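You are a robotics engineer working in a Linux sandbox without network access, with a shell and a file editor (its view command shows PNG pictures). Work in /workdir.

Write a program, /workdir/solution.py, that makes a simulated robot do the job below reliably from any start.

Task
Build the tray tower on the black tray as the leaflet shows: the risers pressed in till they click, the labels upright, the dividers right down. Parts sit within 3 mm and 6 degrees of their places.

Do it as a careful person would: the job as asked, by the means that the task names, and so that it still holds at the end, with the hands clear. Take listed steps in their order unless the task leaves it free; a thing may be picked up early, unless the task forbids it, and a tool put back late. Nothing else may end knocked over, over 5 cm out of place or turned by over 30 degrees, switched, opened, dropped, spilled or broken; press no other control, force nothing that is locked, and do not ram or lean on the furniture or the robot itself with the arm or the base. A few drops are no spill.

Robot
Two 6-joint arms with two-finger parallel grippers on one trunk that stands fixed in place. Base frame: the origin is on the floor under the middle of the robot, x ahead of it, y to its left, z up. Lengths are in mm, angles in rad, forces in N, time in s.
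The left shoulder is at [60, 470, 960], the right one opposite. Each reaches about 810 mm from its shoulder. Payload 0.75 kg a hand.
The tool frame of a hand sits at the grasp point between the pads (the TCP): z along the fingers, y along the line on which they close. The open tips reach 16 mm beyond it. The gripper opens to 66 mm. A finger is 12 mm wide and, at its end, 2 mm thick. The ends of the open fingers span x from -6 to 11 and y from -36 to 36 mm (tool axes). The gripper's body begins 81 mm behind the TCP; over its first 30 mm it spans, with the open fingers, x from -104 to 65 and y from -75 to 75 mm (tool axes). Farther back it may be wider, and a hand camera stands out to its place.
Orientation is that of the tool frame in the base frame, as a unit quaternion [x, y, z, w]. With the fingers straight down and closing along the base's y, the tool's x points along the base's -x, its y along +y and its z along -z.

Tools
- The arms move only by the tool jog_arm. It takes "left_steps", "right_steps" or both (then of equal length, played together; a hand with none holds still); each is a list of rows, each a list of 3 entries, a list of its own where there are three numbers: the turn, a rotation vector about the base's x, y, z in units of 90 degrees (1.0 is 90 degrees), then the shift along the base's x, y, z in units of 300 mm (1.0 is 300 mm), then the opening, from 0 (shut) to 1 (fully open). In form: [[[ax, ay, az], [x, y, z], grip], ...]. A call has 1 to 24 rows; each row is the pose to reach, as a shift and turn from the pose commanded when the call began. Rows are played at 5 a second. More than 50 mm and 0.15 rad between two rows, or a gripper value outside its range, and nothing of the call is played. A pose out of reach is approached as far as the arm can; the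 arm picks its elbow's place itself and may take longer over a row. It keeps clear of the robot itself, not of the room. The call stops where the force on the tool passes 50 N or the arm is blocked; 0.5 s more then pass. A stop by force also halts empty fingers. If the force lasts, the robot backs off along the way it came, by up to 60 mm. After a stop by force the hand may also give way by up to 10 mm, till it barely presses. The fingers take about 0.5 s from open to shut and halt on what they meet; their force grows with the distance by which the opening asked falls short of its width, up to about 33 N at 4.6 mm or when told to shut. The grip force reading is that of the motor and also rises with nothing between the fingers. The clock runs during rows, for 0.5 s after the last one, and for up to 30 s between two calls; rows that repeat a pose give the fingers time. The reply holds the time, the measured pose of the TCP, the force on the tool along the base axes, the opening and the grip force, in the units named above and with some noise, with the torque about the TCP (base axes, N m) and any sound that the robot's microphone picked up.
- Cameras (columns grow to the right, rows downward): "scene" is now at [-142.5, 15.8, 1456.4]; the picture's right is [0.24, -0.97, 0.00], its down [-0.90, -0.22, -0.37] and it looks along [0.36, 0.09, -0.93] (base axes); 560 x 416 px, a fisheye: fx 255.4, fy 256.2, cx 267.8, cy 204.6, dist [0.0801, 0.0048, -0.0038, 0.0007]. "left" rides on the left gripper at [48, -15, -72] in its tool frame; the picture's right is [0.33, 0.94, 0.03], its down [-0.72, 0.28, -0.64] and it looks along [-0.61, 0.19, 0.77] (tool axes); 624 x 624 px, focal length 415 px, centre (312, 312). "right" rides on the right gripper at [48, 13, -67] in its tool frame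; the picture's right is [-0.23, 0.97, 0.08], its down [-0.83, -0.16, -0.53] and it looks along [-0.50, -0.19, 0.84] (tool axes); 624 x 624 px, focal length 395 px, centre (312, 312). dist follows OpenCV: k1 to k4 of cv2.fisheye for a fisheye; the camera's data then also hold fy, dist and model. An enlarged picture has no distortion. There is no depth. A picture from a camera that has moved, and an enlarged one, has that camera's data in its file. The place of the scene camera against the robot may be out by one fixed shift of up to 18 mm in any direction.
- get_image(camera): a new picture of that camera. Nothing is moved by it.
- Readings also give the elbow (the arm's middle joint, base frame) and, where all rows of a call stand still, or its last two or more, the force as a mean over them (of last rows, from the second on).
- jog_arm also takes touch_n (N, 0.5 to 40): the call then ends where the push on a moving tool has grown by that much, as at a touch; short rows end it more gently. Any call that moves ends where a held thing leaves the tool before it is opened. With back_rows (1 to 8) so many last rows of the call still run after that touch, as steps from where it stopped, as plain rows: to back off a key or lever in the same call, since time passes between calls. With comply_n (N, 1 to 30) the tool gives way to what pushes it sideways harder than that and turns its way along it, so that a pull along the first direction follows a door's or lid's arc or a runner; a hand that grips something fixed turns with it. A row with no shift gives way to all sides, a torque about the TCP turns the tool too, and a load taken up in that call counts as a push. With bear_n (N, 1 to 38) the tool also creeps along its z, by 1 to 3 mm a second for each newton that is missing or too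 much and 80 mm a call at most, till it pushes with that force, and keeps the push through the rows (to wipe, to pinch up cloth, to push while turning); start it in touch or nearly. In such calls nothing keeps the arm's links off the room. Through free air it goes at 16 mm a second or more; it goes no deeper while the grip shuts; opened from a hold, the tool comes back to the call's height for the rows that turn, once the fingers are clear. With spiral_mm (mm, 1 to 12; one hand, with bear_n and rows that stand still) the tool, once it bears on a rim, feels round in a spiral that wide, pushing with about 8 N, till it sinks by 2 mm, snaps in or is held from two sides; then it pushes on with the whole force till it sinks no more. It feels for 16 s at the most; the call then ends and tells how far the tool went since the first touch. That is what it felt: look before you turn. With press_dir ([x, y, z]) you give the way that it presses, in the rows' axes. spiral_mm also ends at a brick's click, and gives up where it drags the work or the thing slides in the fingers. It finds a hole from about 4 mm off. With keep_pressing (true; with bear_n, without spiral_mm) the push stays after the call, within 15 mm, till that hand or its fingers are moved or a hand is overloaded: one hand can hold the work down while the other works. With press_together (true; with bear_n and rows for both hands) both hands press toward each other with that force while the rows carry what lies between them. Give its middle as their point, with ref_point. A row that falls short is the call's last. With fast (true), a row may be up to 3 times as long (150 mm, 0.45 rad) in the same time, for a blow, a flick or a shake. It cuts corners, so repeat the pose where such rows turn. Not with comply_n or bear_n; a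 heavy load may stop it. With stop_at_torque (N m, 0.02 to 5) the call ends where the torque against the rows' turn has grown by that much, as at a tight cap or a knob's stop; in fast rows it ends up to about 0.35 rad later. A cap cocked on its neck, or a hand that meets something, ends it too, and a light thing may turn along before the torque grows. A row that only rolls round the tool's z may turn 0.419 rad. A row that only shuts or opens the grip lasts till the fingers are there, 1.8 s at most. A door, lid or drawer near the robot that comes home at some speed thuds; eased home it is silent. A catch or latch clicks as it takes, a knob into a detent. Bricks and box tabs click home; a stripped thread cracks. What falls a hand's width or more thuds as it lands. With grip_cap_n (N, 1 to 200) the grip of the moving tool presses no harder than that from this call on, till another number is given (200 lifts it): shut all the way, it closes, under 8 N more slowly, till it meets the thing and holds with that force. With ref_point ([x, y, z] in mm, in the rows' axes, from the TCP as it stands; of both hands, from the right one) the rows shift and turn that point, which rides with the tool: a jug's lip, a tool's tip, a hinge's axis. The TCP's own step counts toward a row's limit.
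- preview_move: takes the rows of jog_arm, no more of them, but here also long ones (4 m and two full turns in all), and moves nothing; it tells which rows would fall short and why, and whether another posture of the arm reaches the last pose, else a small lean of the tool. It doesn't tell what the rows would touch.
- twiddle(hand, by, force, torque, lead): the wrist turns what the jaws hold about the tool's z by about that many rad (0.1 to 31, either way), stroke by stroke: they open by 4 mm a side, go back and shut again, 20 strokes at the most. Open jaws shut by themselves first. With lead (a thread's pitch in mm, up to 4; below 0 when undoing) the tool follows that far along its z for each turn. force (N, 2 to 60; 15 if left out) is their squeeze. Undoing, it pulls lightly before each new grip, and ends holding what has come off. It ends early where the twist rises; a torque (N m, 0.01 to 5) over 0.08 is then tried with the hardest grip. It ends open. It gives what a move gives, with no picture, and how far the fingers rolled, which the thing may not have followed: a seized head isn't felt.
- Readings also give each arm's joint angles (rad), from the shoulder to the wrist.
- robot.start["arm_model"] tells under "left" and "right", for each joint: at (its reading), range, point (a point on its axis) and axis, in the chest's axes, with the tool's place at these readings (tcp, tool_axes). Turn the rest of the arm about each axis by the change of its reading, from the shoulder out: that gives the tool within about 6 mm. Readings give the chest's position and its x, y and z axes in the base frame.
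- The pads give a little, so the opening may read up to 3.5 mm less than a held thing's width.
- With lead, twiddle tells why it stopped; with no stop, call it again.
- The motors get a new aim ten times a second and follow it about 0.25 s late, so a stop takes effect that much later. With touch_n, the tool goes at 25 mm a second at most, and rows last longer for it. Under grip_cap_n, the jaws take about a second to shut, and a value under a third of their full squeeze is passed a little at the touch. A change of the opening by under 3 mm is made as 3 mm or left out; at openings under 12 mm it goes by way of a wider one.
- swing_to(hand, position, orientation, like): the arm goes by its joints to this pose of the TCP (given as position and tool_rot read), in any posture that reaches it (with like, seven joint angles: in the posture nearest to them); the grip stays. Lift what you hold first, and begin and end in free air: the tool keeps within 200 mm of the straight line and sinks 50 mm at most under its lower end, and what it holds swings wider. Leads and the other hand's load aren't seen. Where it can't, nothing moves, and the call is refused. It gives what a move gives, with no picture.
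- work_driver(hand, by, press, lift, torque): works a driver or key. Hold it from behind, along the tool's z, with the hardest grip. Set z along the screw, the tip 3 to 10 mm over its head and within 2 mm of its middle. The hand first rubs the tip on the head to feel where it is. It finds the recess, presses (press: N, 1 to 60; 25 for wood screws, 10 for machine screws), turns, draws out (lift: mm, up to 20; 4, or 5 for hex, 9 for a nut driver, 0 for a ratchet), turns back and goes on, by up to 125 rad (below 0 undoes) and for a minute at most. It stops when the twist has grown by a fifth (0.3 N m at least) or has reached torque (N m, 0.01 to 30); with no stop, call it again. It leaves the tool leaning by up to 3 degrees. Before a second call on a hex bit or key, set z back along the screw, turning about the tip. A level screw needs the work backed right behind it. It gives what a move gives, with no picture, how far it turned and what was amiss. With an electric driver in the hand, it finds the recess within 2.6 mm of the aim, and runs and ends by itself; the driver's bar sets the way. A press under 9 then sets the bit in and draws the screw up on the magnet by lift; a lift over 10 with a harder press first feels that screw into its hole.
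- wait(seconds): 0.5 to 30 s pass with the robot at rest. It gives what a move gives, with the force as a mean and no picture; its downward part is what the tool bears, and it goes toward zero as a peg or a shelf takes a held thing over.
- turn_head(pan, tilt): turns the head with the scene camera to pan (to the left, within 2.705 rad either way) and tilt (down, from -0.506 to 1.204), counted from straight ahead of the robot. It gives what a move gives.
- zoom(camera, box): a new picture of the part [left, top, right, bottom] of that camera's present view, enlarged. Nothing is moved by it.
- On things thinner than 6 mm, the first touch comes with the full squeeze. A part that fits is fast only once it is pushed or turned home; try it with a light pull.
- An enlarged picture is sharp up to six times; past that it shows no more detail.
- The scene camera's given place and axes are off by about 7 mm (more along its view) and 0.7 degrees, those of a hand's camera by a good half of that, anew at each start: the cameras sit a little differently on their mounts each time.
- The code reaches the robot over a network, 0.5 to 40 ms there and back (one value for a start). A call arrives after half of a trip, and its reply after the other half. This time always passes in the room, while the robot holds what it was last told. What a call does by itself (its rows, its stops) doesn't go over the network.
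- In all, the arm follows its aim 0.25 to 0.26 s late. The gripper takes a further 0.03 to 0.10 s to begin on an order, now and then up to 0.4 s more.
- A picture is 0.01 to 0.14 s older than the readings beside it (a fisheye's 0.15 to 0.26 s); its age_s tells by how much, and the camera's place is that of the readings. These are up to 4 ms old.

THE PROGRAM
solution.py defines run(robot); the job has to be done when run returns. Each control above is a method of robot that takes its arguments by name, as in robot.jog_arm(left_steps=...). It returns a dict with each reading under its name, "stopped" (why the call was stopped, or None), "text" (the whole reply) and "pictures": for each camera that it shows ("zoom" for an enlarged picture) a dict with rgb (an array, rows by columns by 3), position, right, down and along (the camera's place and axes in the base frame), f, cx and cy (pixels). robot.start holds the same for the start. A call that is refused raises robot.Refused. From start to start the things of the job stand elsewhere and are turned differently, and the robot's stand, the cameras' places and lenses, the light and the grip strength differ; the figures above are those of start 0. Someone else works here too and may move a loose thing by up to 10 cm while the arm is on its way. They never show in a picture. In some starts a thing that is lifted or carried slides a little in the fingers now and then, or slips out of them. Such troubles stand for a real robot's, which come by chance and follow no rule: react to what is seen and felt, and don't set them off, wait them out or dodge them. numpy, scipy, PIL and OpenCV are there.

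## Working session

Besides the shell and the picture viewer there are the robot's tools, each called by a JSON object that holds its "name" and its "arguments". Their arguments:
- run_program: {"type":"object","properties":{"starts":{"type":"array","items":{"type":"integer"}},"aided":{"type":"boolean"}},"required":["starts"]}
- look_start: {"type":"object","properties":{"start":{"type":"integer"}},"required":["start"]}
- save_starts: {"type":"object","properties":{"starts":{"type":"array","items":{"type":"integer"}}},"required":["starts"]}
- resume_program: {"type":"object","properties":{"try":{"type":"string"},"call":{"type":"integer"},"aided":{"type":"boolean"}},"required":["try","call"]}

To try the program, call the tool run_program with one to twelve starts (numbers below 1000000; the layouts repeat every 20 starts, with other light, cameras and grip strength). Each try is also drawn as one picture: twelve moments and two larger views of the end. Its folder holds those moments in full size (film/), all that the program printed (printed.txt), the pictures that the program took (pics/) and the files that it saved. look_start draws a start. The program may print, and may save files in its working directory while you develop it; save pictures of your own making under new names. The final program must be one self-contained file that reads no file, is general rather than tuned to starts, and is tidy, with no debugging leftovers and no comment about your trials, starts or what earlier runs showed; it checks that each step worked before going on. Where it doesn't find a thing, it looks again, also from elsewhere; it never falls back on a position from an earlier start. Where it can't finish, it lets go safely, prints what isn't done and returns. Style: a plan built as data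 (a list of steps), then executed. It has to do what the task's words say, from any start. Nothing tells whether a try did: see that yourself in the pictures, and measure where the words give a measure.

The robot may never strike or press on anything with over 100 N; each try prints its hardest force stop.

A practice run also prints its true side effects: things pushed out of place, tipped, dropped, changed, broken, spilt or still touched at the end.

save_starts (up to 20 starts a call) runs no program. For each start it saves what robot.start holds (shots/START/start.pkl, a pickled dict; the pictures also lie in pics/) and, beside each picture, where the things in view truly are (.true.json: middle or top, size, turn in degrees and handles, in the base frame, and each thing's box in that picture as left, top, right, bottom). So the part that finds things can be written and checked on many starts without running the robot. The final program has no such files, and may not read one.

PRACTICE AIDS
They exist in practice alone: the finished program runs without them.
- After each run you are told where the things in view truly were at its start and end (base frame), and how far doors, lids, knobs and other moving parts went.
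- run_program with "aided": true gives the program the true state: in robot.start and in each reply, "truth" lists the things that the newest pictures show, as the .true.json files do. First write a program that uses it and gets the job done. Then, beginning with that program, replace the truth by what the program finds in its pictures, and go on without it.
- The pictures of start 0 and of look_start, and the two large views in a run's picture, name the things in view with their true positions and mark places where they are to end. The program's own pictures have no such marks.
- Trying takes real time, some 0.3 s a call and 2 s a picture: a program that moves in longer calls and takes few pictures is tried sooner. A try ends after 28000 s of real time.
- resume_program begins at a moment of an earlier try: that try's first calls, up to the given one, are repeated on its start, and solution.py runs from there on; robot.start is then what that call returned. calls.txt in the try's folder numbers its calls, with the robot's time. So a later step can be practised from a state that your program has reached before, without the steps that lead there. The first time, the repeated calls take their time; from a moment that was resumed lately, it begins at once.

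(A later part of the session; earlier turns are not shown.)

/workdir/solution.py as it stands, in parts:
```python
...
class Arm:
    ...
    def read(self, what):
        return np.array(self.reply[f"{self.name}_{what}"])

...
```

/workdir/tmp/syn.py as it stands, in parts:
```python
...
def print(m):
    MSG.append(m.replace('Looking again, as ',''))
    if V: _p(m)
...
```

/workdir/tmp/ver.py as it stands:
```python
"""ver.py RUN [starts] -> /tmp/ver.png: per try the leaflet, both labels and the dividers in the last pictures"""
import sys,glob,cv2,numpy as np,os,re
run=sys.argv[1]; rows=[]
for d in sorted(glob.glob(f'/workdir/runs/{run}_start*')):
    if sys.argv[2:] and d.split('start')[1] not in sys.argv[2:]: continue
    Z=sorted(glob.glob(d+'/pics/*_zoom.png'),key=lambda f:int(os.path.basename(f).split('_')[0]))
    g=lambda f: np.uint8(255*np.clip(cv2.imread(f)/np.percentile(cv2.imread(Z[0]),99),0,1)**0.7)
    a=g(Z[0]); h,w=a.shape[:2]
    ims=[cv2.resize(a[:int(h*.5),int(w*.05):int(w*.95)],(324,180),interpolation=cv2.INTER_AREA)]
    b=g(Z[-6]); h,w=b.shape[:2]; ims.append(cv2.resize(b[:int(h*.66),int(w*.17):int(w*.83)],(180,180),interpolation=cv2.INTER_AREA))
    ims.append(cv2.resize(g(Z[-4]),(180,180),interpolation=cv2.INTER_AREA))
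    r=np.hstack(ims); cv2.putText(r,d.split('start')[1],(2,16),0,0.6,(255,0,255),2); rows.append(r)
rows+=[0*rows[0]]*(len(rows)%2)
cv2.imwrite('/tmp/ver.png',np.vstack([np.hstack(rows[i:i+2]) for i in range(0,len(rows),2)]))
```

View /tmp/a.png

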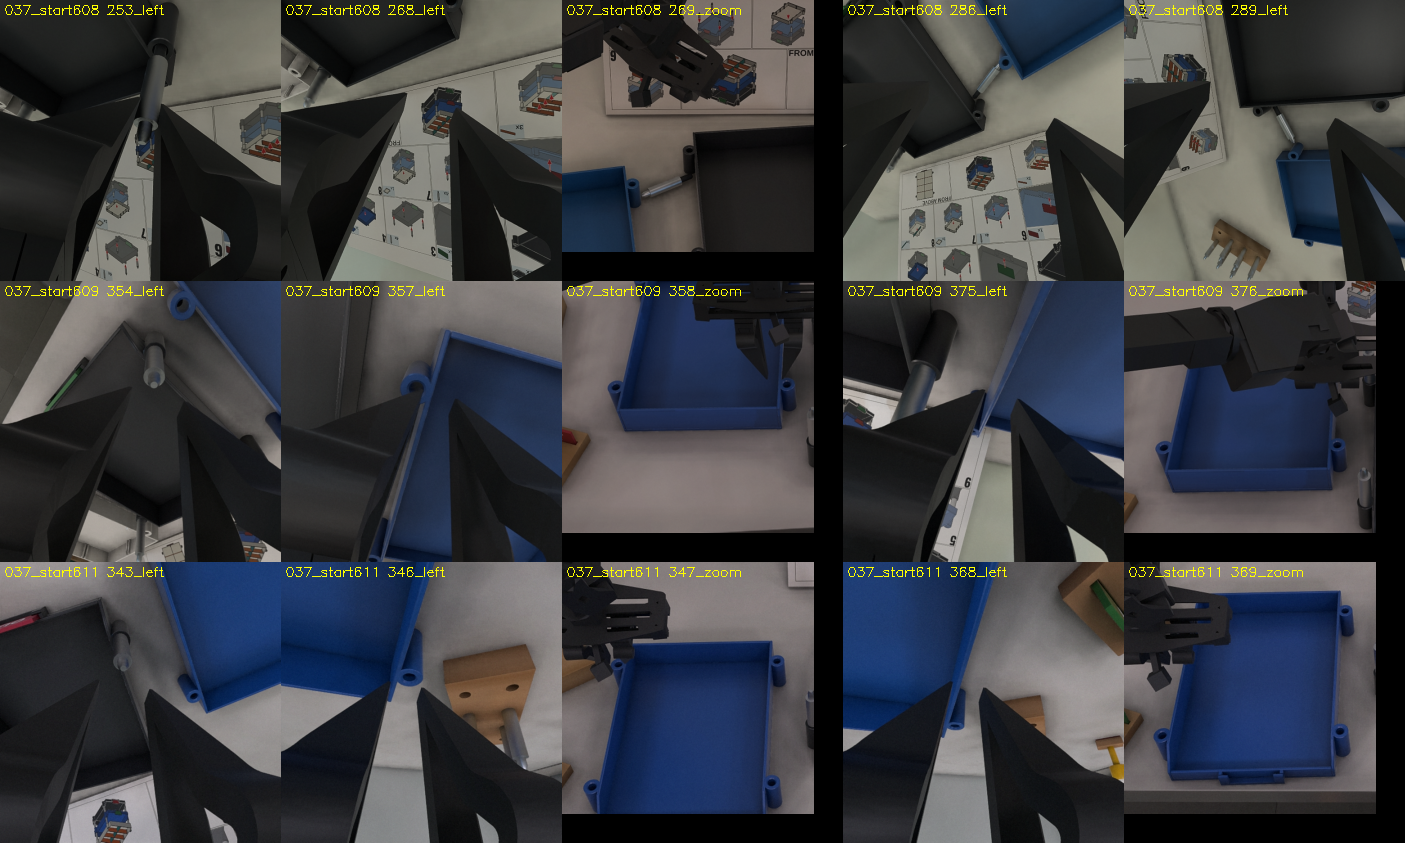

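{"name": "run_program", "arguments": {"starts": [616,617,618,619]}}

```text
start 616: the program ran to its end; ended at 975 s after 896 calls; force stops 0; side effects: none; picture: runs/038_start616/film.png
truly, at the start (base frame, mm): memo tray middle [486.0, -11.0, 775.0], turned -80.0 degrees; memo tray middle [442.0, 226.0, 775.0], turned -85.0 degrees; pen tray middle [552.0, -231.0, 771.0], turned -80.0 degrees; label plate middle [336.0, 449.0, 775.0], turned 137.0 degrees; label plate middle [311.0, 422.0, 775.0], turned 137.0 degrees; long divider middle [665.0, -353.0, 775.0], turned 28.0 degrees; short divider middle [675.0, -373.0, 775.0], turned 28.0 degrees; short divider middle [686.0, -392.0, 775.0], turned 28.0 degrees; short divider middle [696.0, -412.0, 775.0], turned 28.0 degrees; tray riser middle [469.0, 460.0, 799.0], turned 61.0 degrees; tray riser middle [497.0, 485.0, 799.0], turned 125.0 degrees; tray riser middle [524.0, 511.0, 799.0], turned 132.0 degrees; tray riser middle [552.0, 536.0, 799.0], turned 132.0 degrees; tray riser middle [493.0, 434.0, 799.0], turned 164.0 degrees; tray riser middle [520.0, 459.0, 799.0], turned -74.0 degrees; tray riser middle [548.0, 484.0, 799.0], turned 132.0 degrees
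truly, at the end (base frame, mm): memo tray middle [485.0, -10.0, 775.0], turned -81.0 degrees; memo tray middle [485.0, -10.0, 855.0], turned -81.0 degrees; pen tray middle [488.0, -10.0, 932.0], turned -82.0 degrees; label plate middle [377.0, -27.0, 773.0], turned -81.0 degrees; label plate middle [377.0, -27.0, 854.0], turned -81.0 degrees; long divider middle [488.0, -10.0, 934.0], turned 8.0 degrees; short divider middle [540.0, -3.0, 934.0], turned 98.0 degrees; short divider middle [436.0, -18.0, 934.0], turned 98.0 degrees; short divider middle [488.0, -9.0, 934.0], turned 98.0 degrees; tray riser middle [396.0, 66.0, 892.0], turned 8.0 degrees; tray riser middle [422.0, -109.0, 892.0], turned 180.0 degrees; tray riser middle [554.0, 90.0, 812.0], turned 91.0 degrees; tray riser middle [553.0, 90.0, 892.0], turned -67.0 degrees; tray riser middle [396.0, 66.0, 812.0], turned 77.0 degrees; tray riser middle [423.0, -109.0, 812.0], turned -151.0 degrees; round stamp middle [240.0, 662.0, 787.0], turned -85.0 degrees
The tower is built.

start 617: the program ran to its end; ended at 806 s after 752 calls; force stops 0; side effects: none; picture: runs/038_start617/film.png
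truly, at the start (base frame, mm): memo tray middle [416.0, 32.0, 768.0], turned -93.0 degrees; memo tray middle [396.0, -211.0, 768.0], turned 85.0 degrees; pen tray middle [504.0, 273.0, 764.0], turned 99.0 degrees; label plate middle [478.0, 467.0, 768.0], turned 110.0 degrees; label plate middle [442.0, 454.0, 768.0], turned 110.0 degrees; long divider middle [408.0, -347.0, 768.0], turned -12.0 degrees; short divider middle [404.0, -369.0, 768.0], turned -12.0 degrees; short divider middle [399.0, -392.0, 768.0], turned -12.0 degrees; short divider middle [394.0, -414.0, 768.0], turned -12.0 degrees; tray riser middle [581.0, 450.0, 792.0], turned 12.0 degrees; tray riser middle [619.0, 448.0, 792.0], turned 30.0 degrees; tray riser middle [658.0, 446.0, 792.0], turned 68.0 degrees; tray riser middle [685.0, 462.0, 792.0], turned 141.0 degrees; tray riser middle [579.0, 414.0, 792.0], turned -110.0 degrees; tray riser middle [617.0, 412.0, 792.0], turned 87.0 degrees; tray riser middle [656.0, 410.0, 792.0], turned 157.0 degrees
truly, at the end (base frame, mm): memo tray middle [416.0, 29.0, 768.0], turned -91.0 degrees; memo tray middle [416.0, 29.0, 850.0], turned -91.0 degrees; pen tray middle [419.0, 28.0, 929.0], turned 89.0 degrees; label plate middle [305.0, 32.0, 766.0], turned 88.0 degrees; label plate middle [304.0, 31.0, 848.0], turned 89.0 degrees; long divider middle [419.0, 29.0, 931.0], turned 179.0 degrees; short divider middle [473.0, 27.0, 931.0], turned -92.0 degrees; short divider middle [366.0, 29.0, 931.0], turned -92.0 degrees; short divider middle [419.0, 28.0, 931.0], turned -91.0 degrees; tray riser middle [336.0, -60.0, 805.0], turned -51.0 degrees; tray riser middle [499.0, -64.0, 888.0], turned 81.0 degrees; tray riser middle [499.0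, -64.0, 805.0], turned 58.0 degrees; tray riser middle [340.0, 122.0, 805.0], turned -150.0 degrees; tray riser middle [503.0, 117.0, 888.0], turned 34.0 degrees; tray riser middle [336.0, -60.0, 888.0], turned 89.0 degrees; tray riser middle [340.0, 121.0, 888.0], turned 86.0 degrees
The tower is built.

start 618: the program ran to its end; ended at 836 s after 828 calls; force stops 0; side effects: none; picture: runs/038_start618/film.png
truly, at the start (base frame, mm): memo tray middle [411.0, -24.0, 770.0], turned -104.0 degrees; memo tray middle [444.0, 212.0, 770.0], turned -97.0 degrees; pen tray middle [428.0, -285.0, 766.0], turned -87.0 degrees; label plate middle [338.0, 412.0, 770.0], turned 118.0 degrees; label plate middle [373.0, 430.0, 770.0], turned 118.0 degrees; long divider middle [421.0, -438.0, 770.0], turned -14.0 degrees; short divider middle [415.0, -461.0, 770.0], turned -14.0 degrees; short divider middle [410.0, -484.0, 770.0], turned -14.0 degrees; short divider middle [404.0, -506.0, 770.0], turned -14.0 degrees; tray riser middle [483.0, 382.0, 795.0], turned -53.0 degrees; tray riser middle [522.0, 383.0, 795.0], turned 123.0 degrees; tray riser middle [561.0, 384.0, 795.0], turned -130.0 degrees; tray riser middle [600.0, 385.0, 795.0], turned -39.0 degrees; tray riser middle [484.0, 345.0, 795.0], turned -150.0 degrees; tray riser middle [523.0, 346.0, 795.0], turned 92.0 degrees; tray riser middle [562.0, 347.0, 795.0], turned 92.0 degrees
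truly, at the end (base frame, mm): memo tray middle [413.0, -28.0, 770.0], turned -103.0 degrees; memo tray middle [412.0, -29.0, 854.0], turned -103.0 degrees; pen tray middle [415.0, -30.0, 934.0], turned -103.0 degrees; label plate middle [302.0, -3.0, 768.0], turned 77.0 degrees; label plate middle [302.0, -3.0, 852.0], turned 77.0 degrees; long divider middle [415.0, -30.0, 936.0], turned 167.0 degrees; short divider middle [468.0, -42.0, 936.0], turned -103.0 degrees; short divider middle [415.0, -30.0, 936.0], turned -103.0 degrees; short divider middle [362.0, -17.0, 936.0], turned -103.0 degrees; tray riser middle [475.0, -139.0, 892.0], turned 171.0 degrees; tray riser middle [356.0, 79.0, 892.0], turned 82.0 degrees; tray riser middle [475.0, -138.0, 808.0], turned 77.0 degrees; tray riser middle [356.0, 80.0, 808.0], turned 45.0 degrees; round stamp middle [339.0, 643.0, 781.0], turned -61.0 degrees; oblong stamp middle [361.0, 714.0, 781.0], turned -86.0 degrees; round stamp middle [382.0, 828.0, 781.0], turned -89.0 degrees
The tower is built.

start 619: the program ran to its end; ended at 1162 s after 982 calls; force stops 0; side effects: none; picture: runs/038_start619/film.png
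truly, at the start (base frame, mm): memo tray middle [575.0, -43.0, 776.0], turned -79.0 degrees; memo tray middle [530.0, 178.0, 776.0], turned -73.0 degrees; pen tray middle [557.0, -278.0, 772.0], turned -74.0 degrees; label plate middle [324.0, 329.0, 776.0], turned -95.0 degrees; label plate middle [362.0, 325.0, 776.0], turned -95.0 degrees; long divider middle [691.0, -408.0, 776.0], turned 177.0 degrees; short divider middle [689.0, -431.0, 776.0], turned 177.0 degrees; short divider middle [688.0, -454.0, 776.0], turned 177.0 degrees; short divider middle [687.0, -478.0, 776.0], turned 177.0 degrees; tray riser middle [439.0, 375.0, 801.0], turned 170.0 degrees; tray riser middle [478.0, 378.0, 801.0], turned -155.0 degrees; tray riser middle [517.0, 382.0, 801.0], turned 158.0 degrees; tray riser middle [555.0, 385.0, 801.0], turned 50.0 degrees; tray riser middle [416.0, 346.0, 801.0], turned 105.0 degrees; tray riser middle [481.0, 341.0, 801.0], turned -73.0 degrees; tray riser middle [520.0, 345.0, 801.0], turned 88.0 degrees
truly, at the end (base frame, mm): memo tray middle [545.0, -46.0, 776.0], turned -58.0 degrees; memo tray middle [545.0, -46.0, 860.0], turned -57.0 degrees; pen tray middle [549.0, -44.0, 940.0], turned -57.0 degrees; label plate middle [449.0, -107.0, 774.0], turned 122.0 degrees; label plate middle [450.0, -107.0, 858.0], turned 122.0 degrees; long divider middle [548.0, -44.0, 942.0], turned -147.0 degrees; short divider middle [503.0, -74.0, 942.0], turned -57.0 degrees; short divider middle [549.0, -44.0, 942.0], turned -57.0 degrees; short divider middle [594.0, -14.0, 942.0], turned -57.0 degrees; tray riser middle [568.0, 78.0, 898.0], turned -77.0 degrees; tray riser middle [429.0, -11.0, 898.0], turned -70.0 degrees; tray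 riser middle [569.0, 78.0, 815.0], turned 106.0 degrees; round stamp middle [242.0, 755.0, 788.0], turned -49.0 degrees; oblong stamp middle [219.0, 645.0, 788.0], turned -41.0 degrees; oblong stamp middle [303.0, 772.0, 788.0], turned -127.0 degrees; round stamp middle [279.0, 614.0, 788.0], turned -50.0 degrees
The tower is built.
```

```bash
cd /workdir; OMP_NUM_THREADS=1 python tmp/ver.py 038; cmp solution.py bak/final_036.py && cmp solution.py runs/038_start619/solution.py && echo same file
```

```text
same file
```

View /tmp/ver.png

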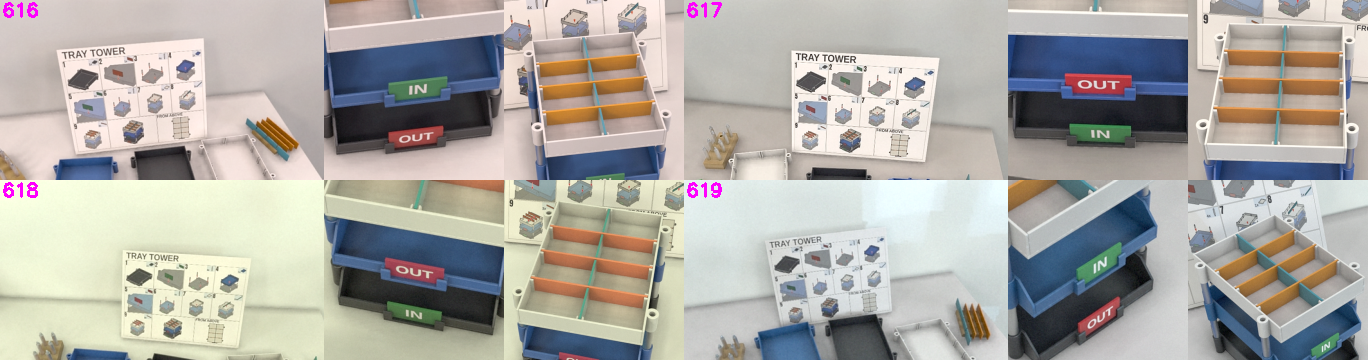

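```bash
cd /workdir && cmp solution.py bak/final_036.py && echo same && python -c "import ast;ast.parse(open('solution.py').read());print('parses')" && wc -l solution.py && grep -n -i -E "open\(|imread|imwrite|np\.load|pickle|truth|\.save\(|debug|TODO" solution.py; echo ---; grep -n -E "^(import|from) " solution.py; echo ---; sed -n 1,30p solution.py; echo ...; tail -n 90 solution.py
```

```text
same
parses
2377 solution.py
---
9:from collections import namedtuple
10:from contextlib import suppress
11:from copy import copy
12:from itertools import cycle, permutations, product
14:import cv2
15:import numpy as np
16:from scipy.sparse.csgraph import dijkstra
17:from scipy.spatial import ConvexHull, KDTree
18:from scipy.spatial.transform import Rotation
---
"""Builds the tray tower on the black tray.

The scene camera finds the kit and reads the order of the labels off the leaflet. One estimate of all poses and of
the arms' errors is kept up by fitting the parts' shapes to the edges in each new picture. The plan is a list of
steps (tower_plan). For each, a part is picked, passed to the other hand if need be, put into its seat and pressed,
till it is seen or heard to be home. After any trouble the table is looked over anew.
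"""

from collections import namedtuple
from contextlib import suppress
from copy import copy
from itertools import cycle, permutations, product

import cv2
import numpy as np
from scipy.sparse.csgraph import dijkstra
from scipy.spatial import ConvexHull, KDTree
from scipy.spatial.transform import Rotation

DEG = np.pi / 180
X, Y, Z = np.eye(3)
norm = np.linalg.norm
inv = np.linalg.inv


# ---------------------------------------------------------------------------
# Poses: 4 x 4 matrices, lengths in mm
# ---------------------------------------------------------------------------

def pose(rotation=None, position=(0, 0, 0)):
...
            return parts[0]
        return min(parts, key=lambda part: self.planner.route(part, seat.frame())[0] + 10 * self.bench.is_stored(part))

    def advance(self, part, seat):
        """Takes a part over the next leg of its way to a seat."""
        legs = self.planner.route(part, seat.frame())[1]
        if not legs or part.fumbled:
            if not part.in_hand() and part is not self.bench.tower:
                self.drag(part)
            raise Trouble(f"no grasp takes the {part.name} to its place")
        (first, start), (second, stance) = legs[:2]
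        if first.arm.held is not part:
            self.pick(part, first, start.frame)
        elif second is not first:
            self.hand_over(part, first, second, stance.frame)
        else:
            self.put(first.arm, seat, stance.frame)

    def look_around(self):
        for arm in sorted(self.arms, key=lambda arm: bool(arm.held)):
            self.park(arm)
        self.bench.survey()

    def recover(self, kind, seat):
        """Finds everything anew; a missing part may also have fallen into its seat."""
        self.look_around()
        for part in self.bench.all(kind):
            if part.lifted and not part.parent:
                self.bench.find_at(part, seat.base, shift(z=3) @ seat.frame())
        self.hunt([kind])

    def fit(self, kind, seat):
        """Works till a part is seen to sit in its seat, and a riser is heard to click. One that jams is set in anew."""
        presses = 0
        for _ in range(10):
            part = self.choose(kind, seat)
            if part.parent is not seat.base or not seat.has_entered(part) or presses and seat.rise(part) > 9:
                presses = 0
                self.advance(part, seat)
            elif seat.is_home(part, presses):
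                seat.keep(part)
                return part
            else:
                presses += 1
                self.press_home(part, seat)
        raise Trouble(f"the {kind.name} does not go right down")

    def do(self, step):
        seat = Seat(self.bench.all(step.base)[0] if step.base else self.bench.table, step.local)
        for troubles in range(10):
            try:
                if troubles or not all(part.parent for part in self.bench.all(step.kind)):
                    self.recover(step.kind, seat)
                self.done[self.fit(step.kind, seat)] = step
                return
            except Trouble as trouble:
                print(f"Looking again, as {trouble}.")
        raise Trouble(f"the {step.kind.name} could not be fitted")

    def inspect(self):
        """The steps whose label or divider a last look, with the hands clear, does not show in its place."""
        self.look_around()
        strays = [part for part in self.done if part.kind.dip
                  and observe(self.world, [self.bench.head.shoot(part.corners())], [part])]
        for part in strays:
            part.fitted = False
            part.lose(2)
        return [self.done[part] for part in strays]

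    def finish(self):
        for arm in sorted(self.arms, key=lambda arm: bool(arm.held)):
            with suppress(Trouble):
                arm.withdraw()
                if arm.held:
                    self.lay_down(arm)
                self.park(arm)


def run(robot):
    builder = Builder(robot)
    try:
        for plan in (builder.prepare, builder.inspect):
            for step in plan():
                builder.do(step)
    except Trouble as trouble:
        print(f"Giving up, as {trouble}.")
    builder.finish()
    parts = [thing for thing in builder.bench.things if thing.kind.grasps and thing.kind is not BLACK_TRAY]
    undone = [part.name for part in parts if not part.fitted]
    print(f"Not fitted: {', '.join(undone)}." if undone else "The tower is built.")
```

```bash
cd /workdir; ls; ls -d */ | head -50
```

```text
__pycache__
bak
build.sh
data
exp
pics
runs
shots
solution.py
src
start0
tmp
__pycache__/
bak/
data/
exp/
pics/
runs/
shots/
src/
start0/
tmp/
```

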